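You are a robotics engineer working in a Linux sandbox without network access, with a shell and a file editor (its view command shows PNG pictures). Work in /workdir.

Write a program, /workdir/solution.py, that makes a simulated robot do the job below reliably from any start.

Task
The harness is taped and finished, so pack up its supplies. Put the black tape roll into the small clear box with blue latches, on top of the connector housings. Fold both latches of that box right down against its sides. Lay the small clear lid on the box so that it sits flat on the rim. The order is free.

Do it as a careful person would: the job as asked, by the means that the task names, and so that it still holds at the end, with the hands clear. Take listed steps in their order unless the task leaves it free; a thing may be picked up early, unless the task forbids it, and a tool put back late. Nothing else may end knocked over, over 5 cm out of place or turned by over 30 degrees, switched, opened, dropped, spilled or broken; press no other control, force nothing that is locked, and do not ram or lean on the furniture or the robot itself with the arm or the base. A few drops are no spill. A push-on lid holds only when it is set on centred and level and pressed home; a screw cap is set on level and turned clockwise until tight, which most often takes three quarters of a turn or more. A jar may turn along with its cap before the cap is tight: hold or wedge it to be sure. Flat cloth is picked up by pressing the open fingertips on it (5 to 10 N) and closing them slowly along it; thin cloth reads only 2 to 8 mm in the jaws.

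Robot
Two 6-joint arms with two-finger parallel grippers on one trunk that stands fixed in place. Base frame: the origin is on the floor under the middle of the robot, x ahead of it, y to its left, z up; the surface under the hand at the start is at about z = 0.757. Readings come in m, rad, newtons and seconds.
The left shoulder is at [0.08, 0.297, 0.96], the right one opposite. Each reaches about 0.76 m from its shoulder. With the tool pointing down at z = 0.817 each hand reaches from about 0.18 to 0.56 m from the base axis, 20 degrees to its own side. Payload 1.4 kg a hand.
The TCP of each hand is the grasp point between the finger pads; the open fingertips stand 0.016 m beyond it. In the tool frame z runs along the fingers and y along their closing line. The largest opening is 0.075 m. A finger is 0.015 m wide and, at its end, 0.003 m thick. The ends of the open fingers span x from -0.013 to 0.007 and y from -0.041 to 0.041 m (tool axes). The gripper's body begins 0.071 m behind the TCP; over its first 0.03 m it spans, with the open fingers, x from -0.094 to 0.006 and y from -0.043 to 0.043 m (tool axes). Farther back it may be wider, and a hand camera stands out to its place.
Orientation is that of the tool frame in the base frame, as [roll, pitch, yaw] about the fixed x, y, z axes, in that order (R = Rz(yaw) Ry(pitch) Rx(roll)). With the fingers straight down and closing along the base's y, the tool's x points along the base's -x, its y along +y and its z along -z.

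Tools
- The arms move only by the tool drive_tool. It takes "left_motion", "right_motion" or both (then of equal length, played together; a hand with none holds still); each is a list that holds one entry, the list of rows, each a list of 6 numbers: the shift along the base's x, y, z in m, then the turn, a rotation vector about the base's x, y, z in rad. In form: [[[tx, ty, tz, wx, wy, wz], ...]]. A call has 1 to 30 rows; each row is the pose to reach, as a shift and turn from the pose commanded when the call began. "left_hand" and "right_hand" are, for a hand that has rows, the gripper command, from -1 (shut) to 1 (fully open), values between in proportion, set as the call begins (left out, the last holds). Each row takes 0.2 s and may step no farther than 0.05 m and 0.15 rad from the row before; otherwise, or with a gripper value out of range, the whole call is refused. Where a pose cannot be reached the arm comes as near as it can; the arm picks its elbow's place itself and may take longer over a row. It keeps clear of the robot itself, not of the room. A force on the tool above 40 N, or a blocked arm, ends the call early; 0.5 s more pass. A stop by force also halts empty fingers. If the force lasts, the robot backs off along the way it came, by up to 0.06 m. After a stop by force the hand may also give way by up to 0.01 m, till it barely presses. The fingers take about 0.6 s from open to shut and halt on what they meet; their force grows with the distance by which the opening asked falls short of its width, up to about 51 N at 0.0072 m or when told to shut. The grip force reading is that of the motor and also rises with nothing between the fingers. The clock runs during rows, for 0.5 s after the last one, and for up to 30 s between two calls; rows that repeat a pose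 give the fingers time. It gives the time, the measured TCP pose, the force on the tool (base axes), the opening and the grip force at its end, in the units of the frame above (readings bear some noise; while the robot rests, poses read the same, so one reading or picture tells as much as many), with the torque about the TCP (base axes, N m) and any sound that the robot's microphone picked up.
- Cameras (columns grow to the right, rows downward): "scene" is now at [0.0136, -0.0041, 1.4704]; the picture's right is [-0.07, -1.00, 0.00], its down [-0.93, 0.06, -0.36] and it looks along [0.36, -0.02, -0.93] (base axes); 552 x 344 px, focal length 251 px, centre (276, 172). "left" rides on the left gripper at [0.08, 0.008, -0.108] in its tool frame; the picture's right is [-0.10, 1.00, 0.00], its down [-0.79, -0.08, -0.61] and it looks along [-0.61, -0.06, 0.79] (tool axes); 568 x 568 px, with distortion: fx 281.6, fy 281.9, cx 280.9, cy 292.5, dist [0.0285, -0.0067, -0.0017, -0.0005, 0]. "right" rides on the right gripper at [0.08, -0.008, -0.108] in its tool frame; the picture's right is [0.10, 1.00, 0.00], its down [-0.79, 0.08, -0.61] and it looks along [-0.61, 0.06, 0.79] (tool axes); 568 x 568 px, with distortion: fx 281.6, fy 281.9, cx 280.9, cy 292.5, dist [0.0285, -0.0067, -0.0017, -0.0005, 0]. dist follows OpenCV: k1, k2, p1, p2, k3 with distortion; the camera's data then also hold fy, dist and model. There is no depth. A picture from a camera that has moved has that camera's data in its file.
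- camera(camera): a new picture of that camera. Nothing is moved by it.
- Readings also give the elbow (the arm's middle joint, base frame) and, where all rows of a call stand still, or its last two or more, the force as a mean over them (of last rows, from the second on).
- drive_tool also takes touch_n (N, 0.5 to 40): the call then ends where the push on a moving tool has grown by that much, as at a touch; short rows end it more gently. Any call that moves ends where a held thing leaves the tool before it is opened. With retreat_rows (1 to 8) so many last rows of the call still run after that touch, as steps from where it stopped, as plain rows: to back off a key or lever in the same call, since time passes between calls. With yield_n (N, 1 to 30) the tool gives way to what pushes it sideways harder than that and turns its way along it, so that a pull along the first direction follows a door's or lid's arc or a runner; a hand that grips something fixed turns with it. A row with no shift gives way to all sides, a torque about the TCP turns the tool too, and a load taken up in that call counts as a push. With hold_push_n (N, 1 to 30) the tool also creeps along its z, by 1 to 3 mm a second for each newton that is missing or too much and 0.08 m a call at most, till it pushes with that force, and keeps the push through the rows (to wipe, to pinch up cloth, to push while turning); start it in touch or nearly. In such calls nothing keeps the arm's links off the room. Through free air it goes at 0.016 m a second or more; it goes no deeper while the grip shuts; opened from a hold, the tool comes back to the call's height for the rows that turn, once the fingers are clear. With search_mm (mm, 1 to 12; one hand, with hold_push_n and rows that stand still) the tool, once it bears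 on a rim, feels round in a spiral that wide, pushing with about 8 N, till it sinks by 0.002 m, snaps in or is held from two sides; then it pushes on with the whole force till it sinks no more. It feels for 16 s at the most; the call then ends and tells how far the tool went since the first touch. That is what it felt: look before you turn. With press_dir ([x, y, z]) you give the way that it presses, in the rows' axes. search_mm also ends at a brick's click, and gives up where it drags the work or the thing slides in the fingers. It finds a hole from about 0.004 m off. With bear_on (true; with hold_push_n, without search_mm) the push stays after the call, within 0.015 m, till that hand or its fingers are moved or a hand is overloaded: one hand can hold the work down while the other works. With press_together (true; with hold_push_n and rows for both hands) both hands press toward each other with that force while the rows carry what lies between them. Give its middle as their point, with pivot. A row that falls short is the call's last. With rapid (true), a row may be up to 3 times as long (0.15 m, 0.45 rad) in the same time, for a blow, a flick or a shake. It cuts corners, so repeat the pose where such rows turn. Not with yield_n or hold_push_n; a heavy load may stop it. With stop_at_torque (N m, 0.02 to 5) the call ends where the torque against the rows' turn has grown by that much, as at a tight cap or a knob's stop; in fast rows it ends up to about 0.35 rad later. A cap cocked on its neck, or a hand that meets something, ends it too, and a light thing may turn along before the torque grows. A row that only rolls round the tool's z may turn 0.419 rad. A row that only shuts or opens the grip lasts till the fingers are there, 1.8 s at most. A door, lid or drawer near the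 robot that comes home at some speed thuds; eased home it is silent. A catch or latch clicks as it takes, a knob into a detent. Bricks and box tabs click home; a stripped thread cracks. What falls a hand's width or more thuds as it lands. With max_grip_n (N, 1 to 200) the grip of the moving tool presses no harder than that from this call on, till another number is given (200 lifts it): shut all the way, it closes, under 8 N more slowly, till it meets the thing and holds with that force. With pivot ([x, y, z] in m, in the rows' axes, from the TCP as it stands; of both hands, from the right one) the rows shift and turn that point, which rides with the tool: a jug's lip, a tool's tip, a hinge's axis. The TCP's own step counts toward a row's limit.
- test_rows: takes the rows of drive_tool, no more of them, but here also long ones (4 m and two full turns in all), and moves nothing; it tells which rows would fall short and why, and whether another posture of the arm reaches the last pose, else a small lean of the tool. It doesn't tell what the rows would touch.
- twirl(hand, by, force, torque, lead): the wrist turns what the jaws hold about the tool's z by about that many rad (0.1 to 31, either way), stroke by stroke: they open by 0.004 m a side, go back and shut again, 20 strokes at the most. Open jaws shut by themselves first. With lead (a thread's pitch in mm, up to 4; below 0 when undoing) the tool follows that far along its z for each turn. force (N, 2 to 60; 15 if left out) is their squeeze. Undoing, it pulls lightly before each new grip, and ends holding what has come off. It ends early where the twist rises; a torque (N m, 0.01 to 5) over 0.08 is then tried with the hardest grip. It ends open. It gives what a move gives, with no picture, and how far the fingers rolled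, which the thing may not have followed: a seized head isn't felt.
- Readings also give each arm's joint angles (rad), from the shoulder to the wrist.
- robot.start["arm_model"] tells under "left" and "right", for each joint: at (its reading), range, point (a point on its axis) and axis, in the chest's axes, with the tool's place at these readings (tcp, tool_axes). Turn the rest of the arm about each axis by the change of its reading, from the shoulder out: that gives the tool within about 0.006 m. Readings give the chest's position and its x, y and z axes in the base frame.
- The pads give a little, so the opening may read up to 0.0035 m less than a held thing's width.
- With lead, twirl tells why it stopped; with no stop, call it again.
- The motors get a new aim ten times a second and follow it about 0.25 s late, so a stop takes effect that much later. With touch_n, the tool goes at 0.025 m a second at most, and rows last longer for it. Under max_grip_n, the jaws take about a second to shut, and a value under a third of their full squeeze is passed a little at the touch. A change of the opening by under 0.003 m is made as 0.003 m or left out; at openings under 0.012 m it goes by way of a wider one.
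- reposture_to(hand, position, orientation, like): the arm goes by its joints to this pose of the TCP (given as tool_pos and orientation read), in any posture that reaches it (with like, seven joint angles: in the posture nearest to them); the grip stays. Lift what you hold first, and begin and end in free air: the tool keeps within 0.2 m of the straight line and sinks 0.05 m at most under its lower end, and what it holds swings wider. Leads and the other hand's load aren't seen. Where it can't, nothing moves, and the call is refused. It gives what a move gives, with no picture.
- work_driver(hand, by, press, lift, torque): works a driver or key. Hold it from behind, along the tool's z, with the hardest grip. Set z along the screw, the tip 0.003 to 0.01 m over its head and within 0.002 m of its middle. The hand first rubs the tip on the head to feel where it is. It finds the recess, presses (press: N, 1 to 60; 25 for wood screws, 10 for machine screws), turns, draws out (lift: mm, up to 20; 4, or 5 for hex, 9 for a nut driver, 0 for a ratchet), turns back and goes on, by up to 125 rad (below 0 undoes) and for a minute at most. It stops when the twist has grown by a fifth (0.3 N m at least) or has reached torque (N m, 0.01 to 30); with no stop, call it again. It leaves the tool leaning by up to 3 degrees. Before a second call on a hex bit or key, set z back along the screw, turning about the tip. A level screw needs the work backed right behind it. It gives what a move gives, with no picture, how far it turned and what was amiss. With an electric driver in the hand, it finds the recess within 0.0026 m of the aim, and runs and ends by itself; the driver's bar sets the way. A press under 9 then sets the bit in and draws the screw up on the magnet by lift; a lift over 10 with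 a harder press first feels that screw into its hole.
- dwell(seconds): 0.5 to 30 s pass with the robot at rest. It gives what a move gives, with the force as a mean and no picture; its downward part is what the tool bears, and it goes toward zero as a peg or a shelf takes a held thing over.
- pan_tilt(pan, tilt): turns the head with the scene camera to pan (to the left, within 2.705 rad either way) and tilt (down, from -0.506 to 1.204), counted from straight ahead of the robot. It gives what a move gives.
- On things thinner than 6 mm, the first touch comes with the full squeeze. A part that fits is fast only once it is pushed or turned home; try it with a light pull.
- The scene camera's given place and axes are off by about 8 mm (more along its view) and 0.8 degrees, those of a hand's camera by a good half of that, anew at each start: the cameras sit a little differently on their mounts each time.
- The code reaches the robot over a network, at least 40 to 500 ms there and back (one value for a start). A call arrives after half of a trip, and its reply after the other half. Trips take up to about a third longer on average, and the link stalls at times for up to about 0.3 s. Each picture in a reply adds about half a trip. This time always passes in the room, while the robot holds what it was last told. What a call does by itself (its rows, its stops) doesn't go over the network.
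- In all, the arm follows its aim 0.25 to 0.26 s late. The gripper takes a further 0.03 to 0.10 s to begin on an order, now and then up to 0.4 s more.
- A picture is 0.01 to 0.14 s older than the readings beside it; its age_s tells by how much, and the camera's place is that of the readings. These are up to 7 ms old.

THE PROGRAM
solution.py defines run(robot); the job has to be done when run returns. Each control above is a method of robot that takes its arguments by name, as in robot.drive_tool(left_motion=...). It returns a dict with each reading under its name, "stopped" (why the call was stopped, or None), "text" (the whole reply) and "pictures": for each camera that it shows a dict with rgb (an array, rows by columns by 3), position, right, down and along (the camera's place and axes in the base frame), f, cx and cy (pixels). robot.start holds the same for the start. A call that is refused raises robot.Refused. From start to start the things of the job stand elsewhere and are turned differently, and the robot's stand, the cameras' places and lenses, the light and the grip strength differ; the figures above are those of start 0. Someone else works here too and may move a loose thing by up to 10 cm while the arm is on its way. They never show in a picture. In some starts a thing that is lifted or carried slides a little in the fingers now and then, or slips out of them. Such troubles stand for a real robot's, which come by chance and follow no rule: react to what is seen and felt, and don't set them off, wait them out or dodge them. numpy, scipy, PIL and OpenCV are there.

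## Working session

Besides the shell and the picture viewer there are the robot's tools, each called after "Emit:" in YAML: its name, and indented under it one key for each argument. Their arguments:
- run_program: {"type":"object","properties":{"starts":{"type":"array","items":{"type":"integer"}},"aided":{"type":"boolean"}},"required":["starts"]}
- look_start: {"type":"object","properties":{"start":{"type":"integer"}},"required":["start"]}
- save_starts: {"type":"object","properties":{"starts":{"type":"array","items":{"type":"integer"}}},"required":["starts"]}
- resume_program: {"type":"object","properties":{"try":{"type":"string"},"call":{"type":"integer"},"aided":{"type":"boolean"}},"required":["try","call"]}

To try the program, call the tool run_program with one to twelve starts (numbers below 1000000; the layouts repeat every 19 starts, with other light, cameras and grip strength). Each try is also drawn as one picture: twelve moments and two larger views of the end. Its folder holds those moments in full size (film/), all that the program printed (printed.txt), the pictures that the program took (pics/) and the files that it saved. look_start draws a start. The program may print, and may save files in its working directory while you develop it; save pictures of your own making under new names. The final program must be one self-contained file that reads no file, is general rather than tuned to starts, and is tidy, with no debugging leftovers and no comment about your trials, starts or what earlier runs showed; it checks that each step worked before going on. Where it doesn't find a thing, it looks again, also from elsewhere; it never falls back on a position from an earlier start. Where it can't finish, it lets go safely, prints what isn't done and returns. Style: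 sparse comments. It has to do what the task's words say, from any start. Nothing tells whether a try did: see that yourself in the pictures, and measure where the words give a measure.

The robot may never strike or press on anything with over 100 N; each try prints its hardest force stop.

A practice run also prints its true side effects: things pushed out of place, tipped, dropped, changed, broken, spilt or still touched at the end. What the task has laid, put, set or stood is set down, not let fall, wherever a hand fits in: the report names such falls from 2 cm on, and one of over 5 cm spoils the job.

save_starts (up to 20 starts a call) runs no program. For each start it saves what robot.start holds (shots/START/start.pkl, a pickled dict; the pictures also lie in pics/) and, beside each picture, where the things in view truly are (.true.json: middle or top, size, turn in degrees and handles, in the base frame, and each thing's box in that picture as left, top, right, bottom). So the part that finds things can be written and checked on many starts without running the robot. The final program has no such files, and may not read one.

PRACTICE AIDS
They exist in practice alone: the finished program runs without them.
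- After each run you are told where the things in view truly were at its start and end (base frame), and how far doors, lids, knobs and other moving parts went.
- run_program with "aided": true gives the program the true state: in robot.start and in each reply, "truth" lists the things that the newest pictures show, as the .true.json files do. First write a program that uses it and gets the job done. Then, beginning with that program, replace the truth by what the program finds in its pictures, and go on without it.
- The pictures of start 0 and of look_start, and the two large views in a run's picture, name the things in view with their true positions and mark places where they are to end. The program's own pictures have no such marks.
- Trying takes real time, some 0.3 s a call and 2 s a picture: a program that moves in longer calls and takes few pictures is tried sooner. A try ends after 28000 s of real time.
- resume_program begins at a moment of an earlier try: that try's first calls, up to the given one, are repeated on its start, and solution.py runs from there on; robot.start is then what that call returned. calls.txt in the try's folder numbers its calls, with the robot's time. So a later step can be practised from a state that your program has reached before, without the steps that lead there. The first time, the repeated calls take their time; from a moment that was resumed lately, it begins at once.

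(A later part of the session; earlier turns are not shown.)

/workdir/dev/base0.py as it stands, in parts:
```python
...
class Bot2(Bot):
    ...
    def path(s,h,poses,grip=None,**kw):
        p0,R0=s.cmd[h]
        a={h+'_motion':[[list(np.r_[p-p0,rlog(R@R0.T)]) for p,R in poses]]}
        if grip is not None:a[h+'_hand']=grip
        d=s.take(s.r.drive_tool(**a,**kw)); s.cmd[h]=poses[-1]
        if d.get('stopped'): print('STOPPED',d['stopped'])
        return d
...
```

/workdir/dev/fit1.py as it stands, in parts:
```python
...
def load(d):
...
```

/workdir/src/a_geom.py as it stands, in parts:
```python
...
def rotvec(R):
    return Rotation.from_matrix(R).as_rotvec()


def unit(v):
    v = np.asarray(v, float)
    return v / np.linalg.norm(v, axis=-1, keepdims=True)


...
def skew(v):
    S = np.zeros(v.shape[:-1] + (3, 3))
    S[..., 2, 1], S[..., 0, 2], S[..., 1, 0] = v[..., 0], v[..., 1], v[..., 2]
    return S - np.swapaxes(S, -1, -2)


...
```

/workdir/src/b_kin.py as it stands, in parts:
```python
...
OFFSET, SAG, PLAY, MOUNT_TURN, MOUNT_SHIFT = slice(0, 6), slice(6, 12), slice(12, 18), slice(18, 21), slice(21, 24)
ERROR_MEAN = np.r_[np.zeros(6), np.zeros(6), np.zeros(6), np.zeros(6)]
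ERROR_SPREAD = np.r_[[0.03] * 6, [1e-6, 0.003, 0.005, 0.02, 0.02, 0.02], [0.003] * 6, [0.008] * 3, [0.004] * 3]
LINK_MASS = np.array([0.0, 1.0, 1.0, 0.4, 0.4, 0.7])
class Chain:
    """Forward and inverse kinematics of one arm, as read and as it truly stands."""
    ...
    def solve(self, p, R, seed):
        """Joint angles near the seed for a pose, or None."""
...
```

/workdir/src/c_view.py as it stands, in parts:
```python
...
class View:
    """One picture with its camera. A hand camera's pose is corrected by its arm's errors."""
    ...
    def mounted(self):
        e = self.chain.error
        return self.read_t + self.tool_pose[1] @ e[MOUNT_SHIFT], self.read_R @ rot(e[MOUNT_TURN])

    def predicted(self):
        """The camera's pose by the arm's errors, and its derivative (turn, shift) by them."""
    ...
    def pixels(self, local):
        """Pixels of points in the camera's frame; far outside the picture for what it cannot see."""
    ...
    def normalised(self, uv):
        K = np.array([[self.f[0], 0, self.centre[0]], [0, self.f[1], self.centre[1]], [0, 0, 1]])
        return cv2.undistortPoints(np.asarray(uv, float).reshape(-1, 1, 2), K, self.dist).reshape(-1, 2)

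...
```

View /workdir/dev/a.png

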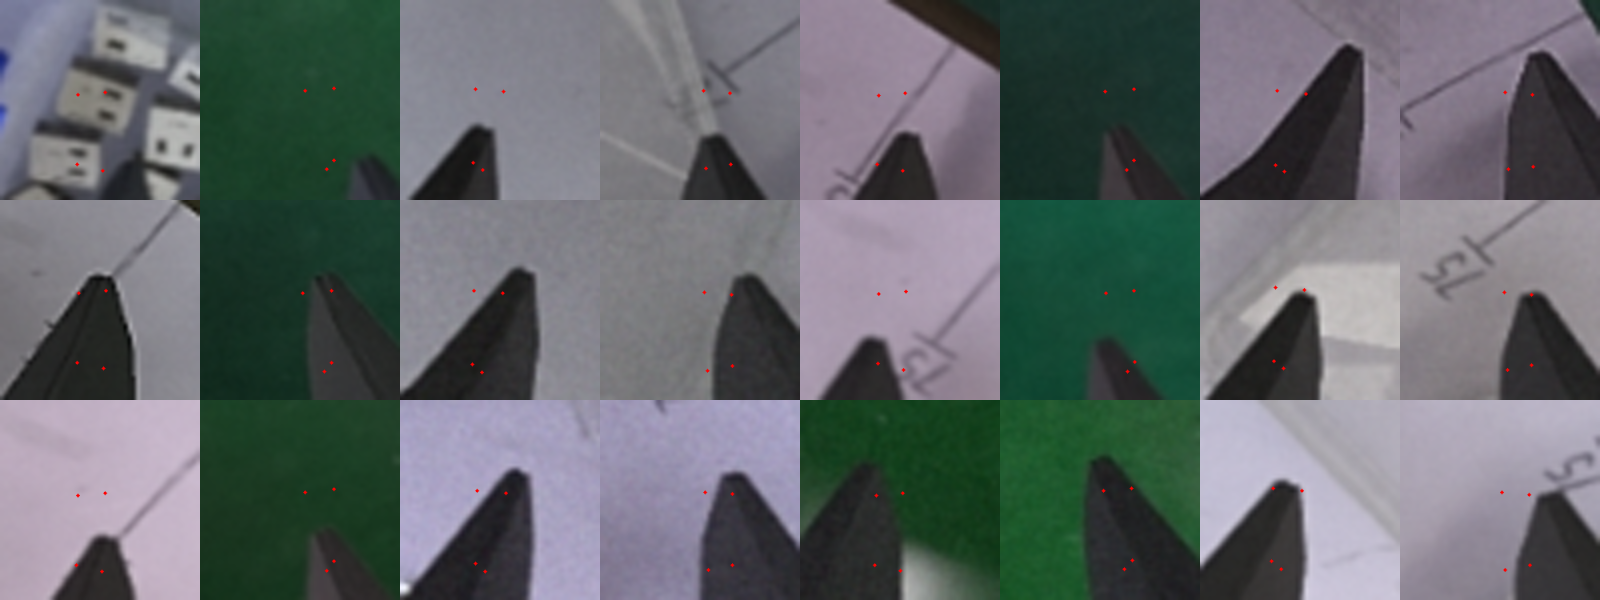

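```bash
cd /workdir; sed -i 's/\[0.008\] \* 3, \[0.004\] \* 3\]/[0.007] * 3, [0.006] * 3]/' src/b_kin.py; cat > src/d_calib.py <<'E'

# ---------------------------------------------------------------- self-calibration

FINGER_TIP = np.array([0.006, 0.0017, 0.016])  # y beyond the inner face


def find_fingertips(views):
    """Pixels of the two open fingertips, which stay dark while the background changes."""
    view = views[0]
    p, R = view.tool_pose
    grey = np.percentile([v.rgb.mean(2) for v in views], 85, axis=0).astype(np.float32)
    tips = []
    for side in (-1, 1):
        place = FINGER_TIP * [1, side, 1] + side * view.width / 2 * Y
        u, v = view.pixels((p + R @ place - view.read_t) @ view.read_R).astype(int)
        patch = cv2.resize(grey[v - 50:v + 60, u - 45:u + 45], None, fx=4, fy=4, interpolation=cv2.INTER_CUBIC)
        labels, _ = ndimage.label(patch < (np.percentile(patch, 3) + np.median(patch[:60])) / 2)
        bottom = labels[-1][labels[-1] > 0]
        if not len(bottom):
            continue
        rows, cols = np.nonzero(labels == np.bincount(bottom).argmax())
        end = cols[rows < rows.min() + 8]
        if rows.min() > 0 and np.ptp(end) < 50:
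            tips.append((place, np.array([u - 45 + (end.mean() - 1.5) / 4, v - 50 + (rows.min() - 2) / 4])))
    return tips


def fingertip_misses(view, tips):
    """Pixel misses of the fingertips under the present mount errors, and their derivative."""
    p, R = view.tool_pose
    t, axes = view.mounted()
    misses, rows = [], []
    for place, pixel in tips:
        local = (p + R @ place - t) @ axes
        lens = view.f[:, None] * np.c_[np.eye(2), -local[:2] / local[2]] / local[2]
        J = np.zeros((2, len(ERROR_MEAN)))
        J[:, MOUNT_TURN], J[:, MOUNT_SHIFT] = lens @ skew(local), -lens @ axes.T @ R
        misses.append(view.pixels(local) - pixel)
        rows.append(J)
    return np.concatenate(misses), np.concatenate(rows)


def features(view, free):
    grey = cv2.createCLAHE(2.0, (6, 6)).apply(cv2.cvtColor(view.rgb, cv2.COLOR_RGB2GRAY))
    sift = cv2.SIFT_create(2000, 3, 0.015, 10, 1.6, cv2.CV_32F, True)
    keys, codes = sift.detectAndCompute(grey, free.astype(np.uint8))
    if len(keys) < 10:
        return np.zeros((0, 2)), np.zeros((0, 128), np.float32)
    return view.normalised([k.pt for k in keys]), np.sqrt(codes / codes.sum(1, keepdims=True))


def match(a, b, turn):
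    """Indices of the features that two views share; turn is roughly that from camera a to camera b."""
    if min(len(a[0]), len(b[0])) < 20:
        return None
    likeness = a[1] @ b[1].T
    i, j = np.arange(len(likeness)), likeness.argmax(1)
    best, mutual = likeness[i, j], likeness.argmax(0)[j] == i
    likeness[i, j] = 0
    keep = mutual & (1 - best < 0.64 * (1 - likeness.max(1)))
    i, j = i[keep], j[keep]
    if len(i) < 20:
        return None
    E, fits = cv2.findEssentialMat(a[0][i], b[0][j], np.eye(3), cv2.USAC_MAGSAC, 0.999, 0.004)
    if E is None or fits.sum() < 16:
        return None
    fits = fits.ravel() > 0
    miss = min(np.linalg.norm(rotvec(R @ turn.T)) for R in cv2.decomposeEssentialMat(E[:3])[:2])
    return (i[fits], j[fits]) if miss < 0.25 else None


def link_tracks(views, found):
    """Join matches into points seen three times or more: view, point and image position of each sighting."""
    first = np.r_[0, np.cumsum([len(f[0]) for f in found])]
    ends = [np.zeros((2, 0), int)]
    for a, b in itertools.combinations(range(len(views)), 2):
        shared = match(found[a], found[b], views[b].R.T @ views[a].R)
        if shared is not None:
            ends.append(np.array([first[a] + shared[0], first[b] + shared[1]]))
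    ends = np.concatenate(ends, axis=1)
    graph = sparse.coo_matrix((np.ones(ends.shape[1]), ends), shape=(first[-1],) * 2)
    track = sparse.csgraph.connected_components(graph, directed=False)[1]
    cam = np.repeat(np.arange(len(views)), np.diff(first))
    count = np.bincount(track)
    distinct = np.bincount(np.unique(track * len(views) + cam) // len(views))
    keep = ((count >= 3) & (count == distinct))[track]
    return cam[keep], np.unique(track[keep], return_inverse=True)[1], np.concatenate([f[0] for f in found])[keep]


def summed(index, values, size):
    flat = sparse.csr_matrix((np.ones(len(index)), (index, np.arange(len(index)))), (size, len(index)))
    return (flat @ values.reshape(len(index), -1)).reshape((size,) + values.shape[1:])


def triangulate(R, t, cam, point, xy):
    rays = unit((R[cam] @ np.c_[xy, np.ones(len(xy))][..., None])[..., 0])
    across = np.eye(3) - rays[:, :, None] * rays[:, None]
    n = point.max() + 1
    ahead = summed(point, t[cam] + 0.8 * rays, n) / np.bincount(point)[:, None]
    A = summed(point, across, n) + 2e-4 * np.eye(3)
    points = np.linalg.solve(A, summed(point, across @ t[cam][..., None], n) + 2e-4 * ahead[..., None])[..., 0]
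    behind = np.unique(point[((points[point] - t[cam]) * rays).sum(1) < 0.08])
    points[behind] = ahead[behind]
    return points


def adjust(views, chains, tips, cam, point, xy):
    """Bundle adjustment of the arms' errors. Returns the well-seen points and the share of sightings that fit."""
    n, m, size = len(views), point.max() + 1, len(ERROR_MEAN)
    R, t = np.array([v.R for v in views]), np.array([v.t for v in views])
    points = triangulate(R, t, cam, point, xy)
    own = np.repeat([0.0015, 0.0007], 3) ** -2.0
    for i in range(45):
        offset = points[point] - t[cam]
        local = (offset[:, None] @ R[cam])[:, 0]
        depth = np.maximum(local[:, 2], 0.03)
        miss = (local[:, :2] / depth[:, None] - xy) * views[0].f
        length = np.linalg.norm(miss, axis=1)
        weight = (4 / (1 + (length / max(0.7, 30 * 0.8 ** i)) ** 2))[:, None, None]
        lens = np.zeros((len(miss), 2, 3))
        lens[:, 0, 0] = lens[:, 1, 1] = 1 / depth
        lens[:, :, 2] = -local[:, :2] / depth[:, None] ** 2
        Jp = views[0].f[:, None] * lens @ R[cam].transpose(0, 2, 1)
        Jc = np.concatenate([Jp @ skew(offset), -Jp], axis=2)
        Wp, Wc = Jp.transpose(0, 2, 1) * weight, Jc.transpose(0, 2, 1) * weight
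        reach = np.maximum(np.linalg.norm(points - t.mean(0), axis=1), 0.3)
        spread = np.linalg.inv(summed(point, Wp @ Jp, m) + np.eye(3) * (0.3 / reach ** 2)[:, None, None])
        pull = summed(point, Wp @ miss[..., None], m)

        def blocks(values):
            rows = (6 * cam)[:, None, None] + np.arange(6)[:, None] + np.zeros(3, int)
            cols = (3 * point)[:, None, None] + np.arange(3) + np.zeros((6, 1), int)
            return sparse.csr_matrix((values.ravel(), (rows.ravel(), cols.ravel())), (6 * n, 3 * m))

        coupling, reduced = blocks(Wc @ Jp), blocks(Wc @ Jp @ spread[point])
        H, g = np.zeros((6 * n + size * len(chains),) * 2), np.zeros(6 * n + size * len(chains))
        H[:6 * n, :6 * n] = sparse.block_diag(list(summed(cam, Wc @ Jc, n))).toarray()
        H[:6 * n, :6 * n] -= (reduced @ coupling.T).toarray()
        g[:6 * n] = summed(cam, Wc @ miss[..., None], n).ravel() - reduced @ pull.ravel()

        def constrain(index, J, residual, weights):
            H[np.ix_(index, index)] += J.T * weights @ J
            g[index] += J.T * weights @ residual

        for k, chain in enumerate(chains):
            index = 6 * n + size * k + np.arange(size)
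            constrain(index, np.eye(size), chain.error - ERROR_MEAN, ERROR_SPREAD ** -2.0)
            mine = [j for j, v in enumerate(views) if v.chain is chain]
            if tips[k]:
                residual, J = fingertip_misses(views[mine[0]], tips[k])
                constrain(index, J, residual, 0.5 ** -2)
            for j in mine:
                t0, R0, J = views[j].predicted()
                constrain(np.r_[6 * j:6 * j + 6, index], np.c_[np.eye(6), -J],
                          np.r_[rotvec(R[j] @ R0.T), t[j] - t0], own)
        step = -np.linalg.solve(H, g)
        shift = -(spread @ (pull + (coupling.T @ step[:6 * n]).reshape(m, 3, 1)))[..., 0]
        points += shift * np.minimum(1, 0.4 * reach / (np.linalg.norm(shift, axis=1) + 1e-9))[:, None]
        moves = step[:6 * n].reshape(n, 6)
        R, t = Rotation.from_rotvec(moves[:, :3]).as_matrix() @ R, t + moves[:, 3:]
        for chain, change in zip(chains, step[6 * n:].reshape(-1, size)):
            chain.error += change
    for view, R_j, t_j in zip(views, R, t):
        view.R, view.t = R_j, t_j
    sure = (np.bincount(point, length < 1.2, m) >= 3) & (spread[:, 2, 2] < 0.003 ** 2)
    return points[sure], np.mean(length < 1.5)

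E
cat > dev/load.py <<'E'
import sys,pickle,glob,time
exec(''.join(open(f).read() for f in sorted(glob.glob('/workdir/src/[a-z]_*.py'))))
sys.path.insert(0,'/workdir/dev');from mont import mont
np.set_printoptions(precision=1,suppress=True,linewidth=190)
E
cat > dev/tcal.py <<'E'
exec(open('dev/load.py').read())
def load_old(d):
    D=pickle.load(open(d+'/log.pkl','rb'));ch={h:Chain(D['model'][h],np.array([0,0,0.96])) for h in HANDS};V=[];lastq={}
    for r in D['log']:
        if r['tag']=='scene':continue
        h=r['h'];s=np.sign(r['q']-lastq.get(h,r['q']));lastq[h]=r['q']
        if r['pic'] is not None and r['tag']=='view':V.append(View(r['pic'],ch[h],r['q'],s,r['read'],r['w']))
    return D,ch,V
for d in sys.argv[1:]:
    D,ch,V=load_old(d)
    free={}
    for h in HANDS:
        m=(np.percentile([cv2.GaussianBlur(v.rgb,(0,0),1).max(2) for v in V if v.chain is ch[h]],85,axis=0)<95).astype(np.uint8);m[:230]=0
        free[ch[h]]=cv2.dilate(m,np.ones((13,13)))==0
    t=time.time();F=[features(v,free[v.chain]) for v in V]
    tr=link_tracks(V,F);t1=time.time()
    pts,sh=adjust(V,list(ch.values()),[[],[]],*tr)
    print(d,len(tr[0]),len(pts),sh,t1-t,time.time()-t1)
    for h in HANDS:print(h,ch[h].error*1000)
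    e=np.array([np.r_[np.degrees(rotvec(v.R@v.predicted()[1].T))*10,(v.t-v.predicted()[0])*1000] for v in V]);print('own rms (0.1deg, mm)',np.sqrt((e**2).mean(0)))
    P=pts[(pts[:,0]<0.75)&(pts[:,2]>0.73)&(pts[:,2]<0.85)];hh,b=np.histogram(P[:,2],np.arange(0.73,0.85,0.002));print(' '.join(f'{x*1000:.0f}:{y}' for x,y in zip(b+.001,hh) if y>3),D['log'][0]['truth']['small parts box']['foot_top_z'])
    full=[(v.t.copy(),v.R.copy()) for v in V]
    for st in (0,1):
        idx=list(range(st,len(V),2))
        for c in ch.values():c.error=ERROR_MEAN.copy()
        for v in V:v.t,v.R=v.predicted()[:2]
        W=[V[i] for i in idx];pts,sh=adjust(W,list(ch.values()),[[],[]],*link_tracks(W,[F[i] for i in idx]))
        e=np.array([np.r_[np.degrees(rotvec(R@v.predicted()[1].T))*10,(t-v.predicted()[0])*1000] for v,(t,R) in zip(V[1-st::2],full[1-st::2])]);print(' heldout mean',e.mean(0),'std',e.std(0))
E
python3 dev/tcal.py runs/004_start{0,2,17}
```

```text
runs/004_start0 12077 998 0.887637658358864 44.729487895965576 2.2772879600524902
left [17.9  0.5 -2.2 -6.7 12.6 30.   0.   0.7 -0.   6.1 10.5  9.5 -1.7 -0.7 -0.4 -0.1 -0.3 -0.5 -8.4  1.1  0.4  5.6 -5.4  6.1]
right [-22.3   7.1   1.7  31.3 -22.3 -14.7   0.    0.7  -0.3   5.3   8.8  12.9  -2.4  -0.5  -0.3  -0.1  -0.1  -0.3   0.5  -3.3  -6.5   1.8   1.    3.3]
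own rms (0.1deg, mm) [0.4 0.4 0.4 0.3 0.4 0.3]
747:7 751:19 753:34 755:65 757:105 759:58 761:40 763:36 765:39 767:68 769:134 771:65 773:17 775:15 777:12 779:6 803:4 805:6 807:7 809:4 811:8 813:18 815:24 817:5 819:5 821:4 825:4 [0.757, 0.812]
 heldout mean [-0.1 -0.1 -0.   0.3 -0.3 -1.1] std [0.5 0.6 0.5 0.6 0.5 0.4]
 heldout mean [ 0.3 -0.3  1.  -0.1  0.4  0.2] std [0.5 0.6 0.5 0.4 0.5 0.3]
runs/004_start2 10174 775 0.8788087281305288 39.212013483047485 1.949338674545288
left [ -8.1   3.6  14.6  61.3 -40.6 -82.9   0.    1.3  -5.7  15.4 -14.3  16.4  -2.4  -0.1   1.2  -0.1   0.   -1.   -4.8  -3.3   4.5   4.2  -1.1  -0.1]
right [ -4.3   4.4  -0.8  55.1  -3.7 -24.4   0.    0.7  -1.3   6.5   7.   17.4  -1.9  -0.6   0.   -0.2  -0.1  -0.3  -4.8  -1.5  -3.6  -1.5  -5.  -11.8]
own rms (0.1deg, mm) [0.5 0.8 0.6 0.8 0.5 0.5]
751:6 753:19 755:61 757:64 759:81 761:27 763:23 765:15 767:30 769:124 771:91 773:16 775:9 777:5 811:4 813:11 815:11 817:7 [0.757, 0.812]
 heldout mean [ 1.   0.4  1.4 -1.1  0.7  4.1] std [0.9 1.5 0.5 0.7 0.8 0.8]
 heldout mean [ 0.6 -0.4 -0.2 -0.  -0.1  0.6] std [0.7 1.4 0.8 1.2 0.7 0.7]
runs/004_start17 9594 745 0.8759641442568272 34.83595299720764 1.810401201248169
left [-14.8   3.3   9.5  41.   30.9  21.3   0.    0.9  -0.8   9.5  -2.6  -0.2  -2.3  -0.8   0.4  -0.1  -0.5  -0.7   3.6   1.1   0.8   9.5  -0.8  -3. ]
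right [ 19.4   6.8  -5.3  -9.4 -18.4 -17.7   0.    0.8  -0.4   4.8   4.9   2.1  -2.3  -0.4  -0.4  -0.3  -0.   -0.6   3.9  -8.3  -6.8  -3.7  -4.3  -7.7]
own rms (0.1deg, mm) [0.4 0.5 0.4 0.3 0.3 0.3]
751:7 753:21 755:51 757:61 759:78 761:22 763:24 765:16 767:35 769:133 771:78 773:18 775:9 805:4 809:4 811:6 813:7 815:17 817:7 819:8 825:4 827:4 829:5 [0.76, 0.815]
 heldout mean [ 0.4  0.6  0.7 -0.1 -0.1  1. ] std [0.6 0.6 0.4 0.4 0.5 0.3]
 heldout mean [-0.5 -0.5  0.6 -0.3 -0.   0.2] std [0.8 1.  0.4 0.3 0.4 0.2]
```

```bash
cd /workdir && ls . dev src runs && cat src/a_geom.py src/b_kin.py src/c_view.py
```

```text
.:
dev
pics
runs
shots
solution.py
src
start0

dev:
a.png
an1.py
b.png
base0.py
camerr.py
drawbox.py
e1.py
e2.py
e3.py
e4.py
e5.py
fit1.py
kin0.py
load.py
mont.py
o0.txt
o17.txt
sfm.py
tab.py
tcal.py
tips.py
z.py

runs:
002_start0
003_start0
004_start0
004_start17
004_start2
005_start0
006_start0
007_start0

src:
a_geom.py
b_kin.py
c_view.py
d_calib.py
"""Pack the tape roll into the clear box, fold its latches down and lay the lid on it."""
import itertools

import cv2
import numpy as np
from scipy import ndimage, optimize, sparse
from scipy.spatial.transform import Rotation

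HANDS = ("left", "right")
JOINTS = [0, 1, 3, 4, 5, 6]
X, Y, Z = np.eye(3)
DOWN = np.diag([-1.0, 1.0, -1.0])


# ---------------------------------------------------------------- geometry

def rot(v):
    return cv2.Rodrigues(np.asarray(v, float))[0]


def rotvec(R):
    return Rotation.from_matrix(R).as_rotvec()


def unit(v):
    v = np.asarray(v, float)
    return v / np.linalg.norm(v, axis=-1, keepdims=True)


def square_up(M):
    U, _, V = np.linalg.svd(M)
    return U @ V


def skew(v):
    S = np.zeros(v.shape[:-1] + (3, 3))
    S[..., 2, 1], S[..., 0, 2], S[..., 1, 0] = v[..., 0], v[..., 1], v[..., 2]
    return S - np.swapaxes(S, -1, -2)


def wrap(angle, period=2 * np.pi):
    return (angle + period / 2) % period - period / 2


def level(angle):
    return np.array([np.cos(angle), np.sin(angle), 0.0])


def heading(v):
    return np.arctan2(v[1], v[0])


def tool(yaw, lean=0.0, roll=0.0):
    """Fingers down with the camera behind them along yaw, leant forward, then rolled about the fingers."""
    return rot(yaw * Z) @ rot(-lean * Y) @ DOWN @ rot(roll * Z)


# ---------------------------------------------------------------- arm kinematics

# Errors of an arm: joint offsets, sag under gravity, gear play, and the camera's turn and shift on its mount.
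OFFSET, SAG, PLAY, MOUNT_TURN, MOUNT_SHIFT = slice(0, 6), slice(6, 12), slice(12, 18), slice(18, 21), slice(21, 24)
ERROR_MEAN = np.r_[np.zeros(6), np.zeros(6), np.zeros(6), np.zeros(6)]
ERROR_SPREAD = np.r_[[0.03] * 6, [1e-6, 0.003, 0.005, 0.02, 0.02, 0.02], [0.003] * 6, [0.007] * 3, [0.006] * 3]
LINK_MASS = np.array([0.0, 1.0, 1.0, 0.4, 0.4, 0.7])


class Chain:
    """Forward and inverse kinematics of one arm, as read and as it truly stands."""

    def __init__(self, model, chest):
        self.at = np.array(model["at"])[JOINTS]
        self.points = np.array(model["point"])[JOINTS] + chest
        self.axes = unit(np.array(model["axis"])[JOINTS])
        self.low, self.high = np.array(model["range"])[JOINTS].T
        self.tcp = np.array(model["tcp"]) + chest
        self.tool_axes = square_up(np.array(model["tool_axes"]).T)
        self.error = ERROR_MEAN.copy()

    def frames(self, q):
        """TCP, tool axes, and a point and the direction of every joint axis."""
        R, t = np.eye(3), np.zeros(3)
        points, axes = np.empty((6, 3)), np.empty((6, 3))
        for i in range(6):
            points[i], axes[i] = R @ self.points[i] + t, R @ self.axes[i]
            Q = rot(axes[i] * (q[i] - self.at[i]))
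            R, t = Q @ R, Q @ (t - points[i]) + points[i]
        return R @ self.tcp + t, R @ self.tool_axes, points, axes

    def solve(self, p, R, seed):
        """Joint angles near the seed for a pose, or None."""
        q = np.array(seed, float)
        last = np.inf
        for i in range(50):
            p0, R0, points, axes = self.frames(q)
            miss = np.r_[p - p0, 0.2 * cv2.Rodrigues(R @ R0.T)[0].ravel()]
            size = np.linalg.norm(miss)
            if size < 5e-5:
                return q
            if i > 8 and size > 0.97 * last:
                break
            last = size
            J = np.r_[(skew(axes) @ (p0 - points)[..., None])[..., 0].T, 0.2 * axes.T]
            step = np.linalg.solve(J.T @ J + 2e-5 * np.eye(6), J.T @ miss)
            q = np.clip(q + step * min(1.0, 0.5 / np.abs(step).max()), self.low, self.high)
        return None

    def gravity(self, q):
        p, _, points, axes = self.frames(q)
        middles = (points + np.r_[points[1:], [p]]) / 2
        mass = np.cumsum(LINK_MASS[::-1])[::-1]
        moment = np.cumsum((LINK_MASS[:, None] * middles)[::-1], axis=0)[::-1] - mass[:, None] * points
        return -9.8 * (axes[:, 0] * moment[:, 1] - axes[:, 1] * moment[:, 0])

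    def bend(self, q, slack=0.0):
        """True joint angles less the read ones."""
        e = self.error
        return e[OFFSET] + e[SAG] * self.gravity(q) + e[PLAY] * slack

    def carry(self, q, slack, p, R):
        """Where a frame on the tool truly is, given where it is read; also the joint axes."""
        _, _, points, axes = self.frames(q)
        for point, axis, angle in zip(points[::-1], axes[::-1], self.bend(q, slack)[::-1]):
            Q = rot(axis * angle)
            p, R = Q @ (p - point) + point, Q @ R
        return p, R, points, axes


# ---------------------------------------------------------------- pictures

class View:
    """One picture with its camera. A hand camera's pose is corrected by its arm's errors."""

    def __init__(self, picture, chain=None, q=None, slack=None, tool_pose=None, width=None):
        self.rgb = np.ascontiguousarray(picture["rgb"])
        self.f = np.array([picture["f"], picture.get("fy", picture["f"])], float)
        self.centre = np.array([picture["cx"], picture["cy"]], float) - 0.5
        self.dist = np.array(picture.get("dist", np.zeros(5)), float)
        self.read_t = np.array(picture["position"], float)
        self.read_R = square_up(np.c_[picture["right"], picture["down"], picture["along"]])
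        self.chain, self.q, self.slack, self.tool_pose, self.width = chain, q, slack, tool_pose, width
        self.t, self.R = self.predicted()[:2]

    def mounted(self):
        e = self.chain.error
        return self.read_t + self.tool_pose[1] @ e[MOUNT_SHIFT], self.read_R @ rot(e[MOUNT_TURN])

    def predicted(self):
        """The camera's pose by the arm's errors, and its derivative (turn, shift) by them."""
        if self.chain is None:
            return self.read_t, self.read_R, None
        t, R, points, axes = self.chain.carry(self.q, self.slack, *self.mounted())
        joint = np.r_[axes.T, np.cross(axes, t - points).T]
        J = np.zeros((6, len(ERROR_MEAN)))
        J[:, OFFSET], J[:, SAG], J[:, PLAY] = joint, joint * self.chain.gravity(self.q), joint * self.slack
        J[:3, MOUNT_TURN], J[3:, MOUNT_SHIFT] = R, self.tool_pose[1]
        return t, R, J

    def pixels(self, local):
        """Pixels of points in the camera's frame; far outside the picture for what it cannot see."""
        depth = np.maximum(local[..., 2], 1e-3)
        x, y = local[..., 0] / depth, local[..., 1] / depth
        r2 = np.minimum(x * x + y * y, 4.0)
        k1, k2, p1, p2, k3 = self.dist
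        radial = 1 + r2 * (k1 + r2 * (k2 + r2 * k3))
        u = x * radial + 2 * p1 * x * y + p2 * (r2 + 2 * x * x)
        v = y * radial + 2 * p2 * x * y + p1 * (r2 + 2 * y * y)
        uv = np.stack([u, v], -1) * self.f + self.centre
        return np.where((r2 < 4.0)[..., None] & (local[..., 2:] > 0.01), uv, -1e4)

    def project(self, points):
        return self.pixels((np.asarray(points) - self.t) @ self.R)

    def normalised(self, uv):
        K = np.array([[self.f[0], 0, self.centre[0]], [0, self.f[1], self.centre[1]], [0, 0, 1]])
        return cv2.undistortPoints(np.asarray(uv, float).reshape(-1, 1, 2), K, self.dist).reshape(-1, 2)

    def rays(self, uv):
        xy = self.normalised(uv)
        return unit(np.c_[xy, np.ones(len(xy))] @ self.R.T)

    def on_plane(self, uv, z):
        rays = self.rays(uv)
        return self.t + rays * ((z - self.t[2]) / np.minimum(rays[:, 2], -1e-3))[:, None]
```

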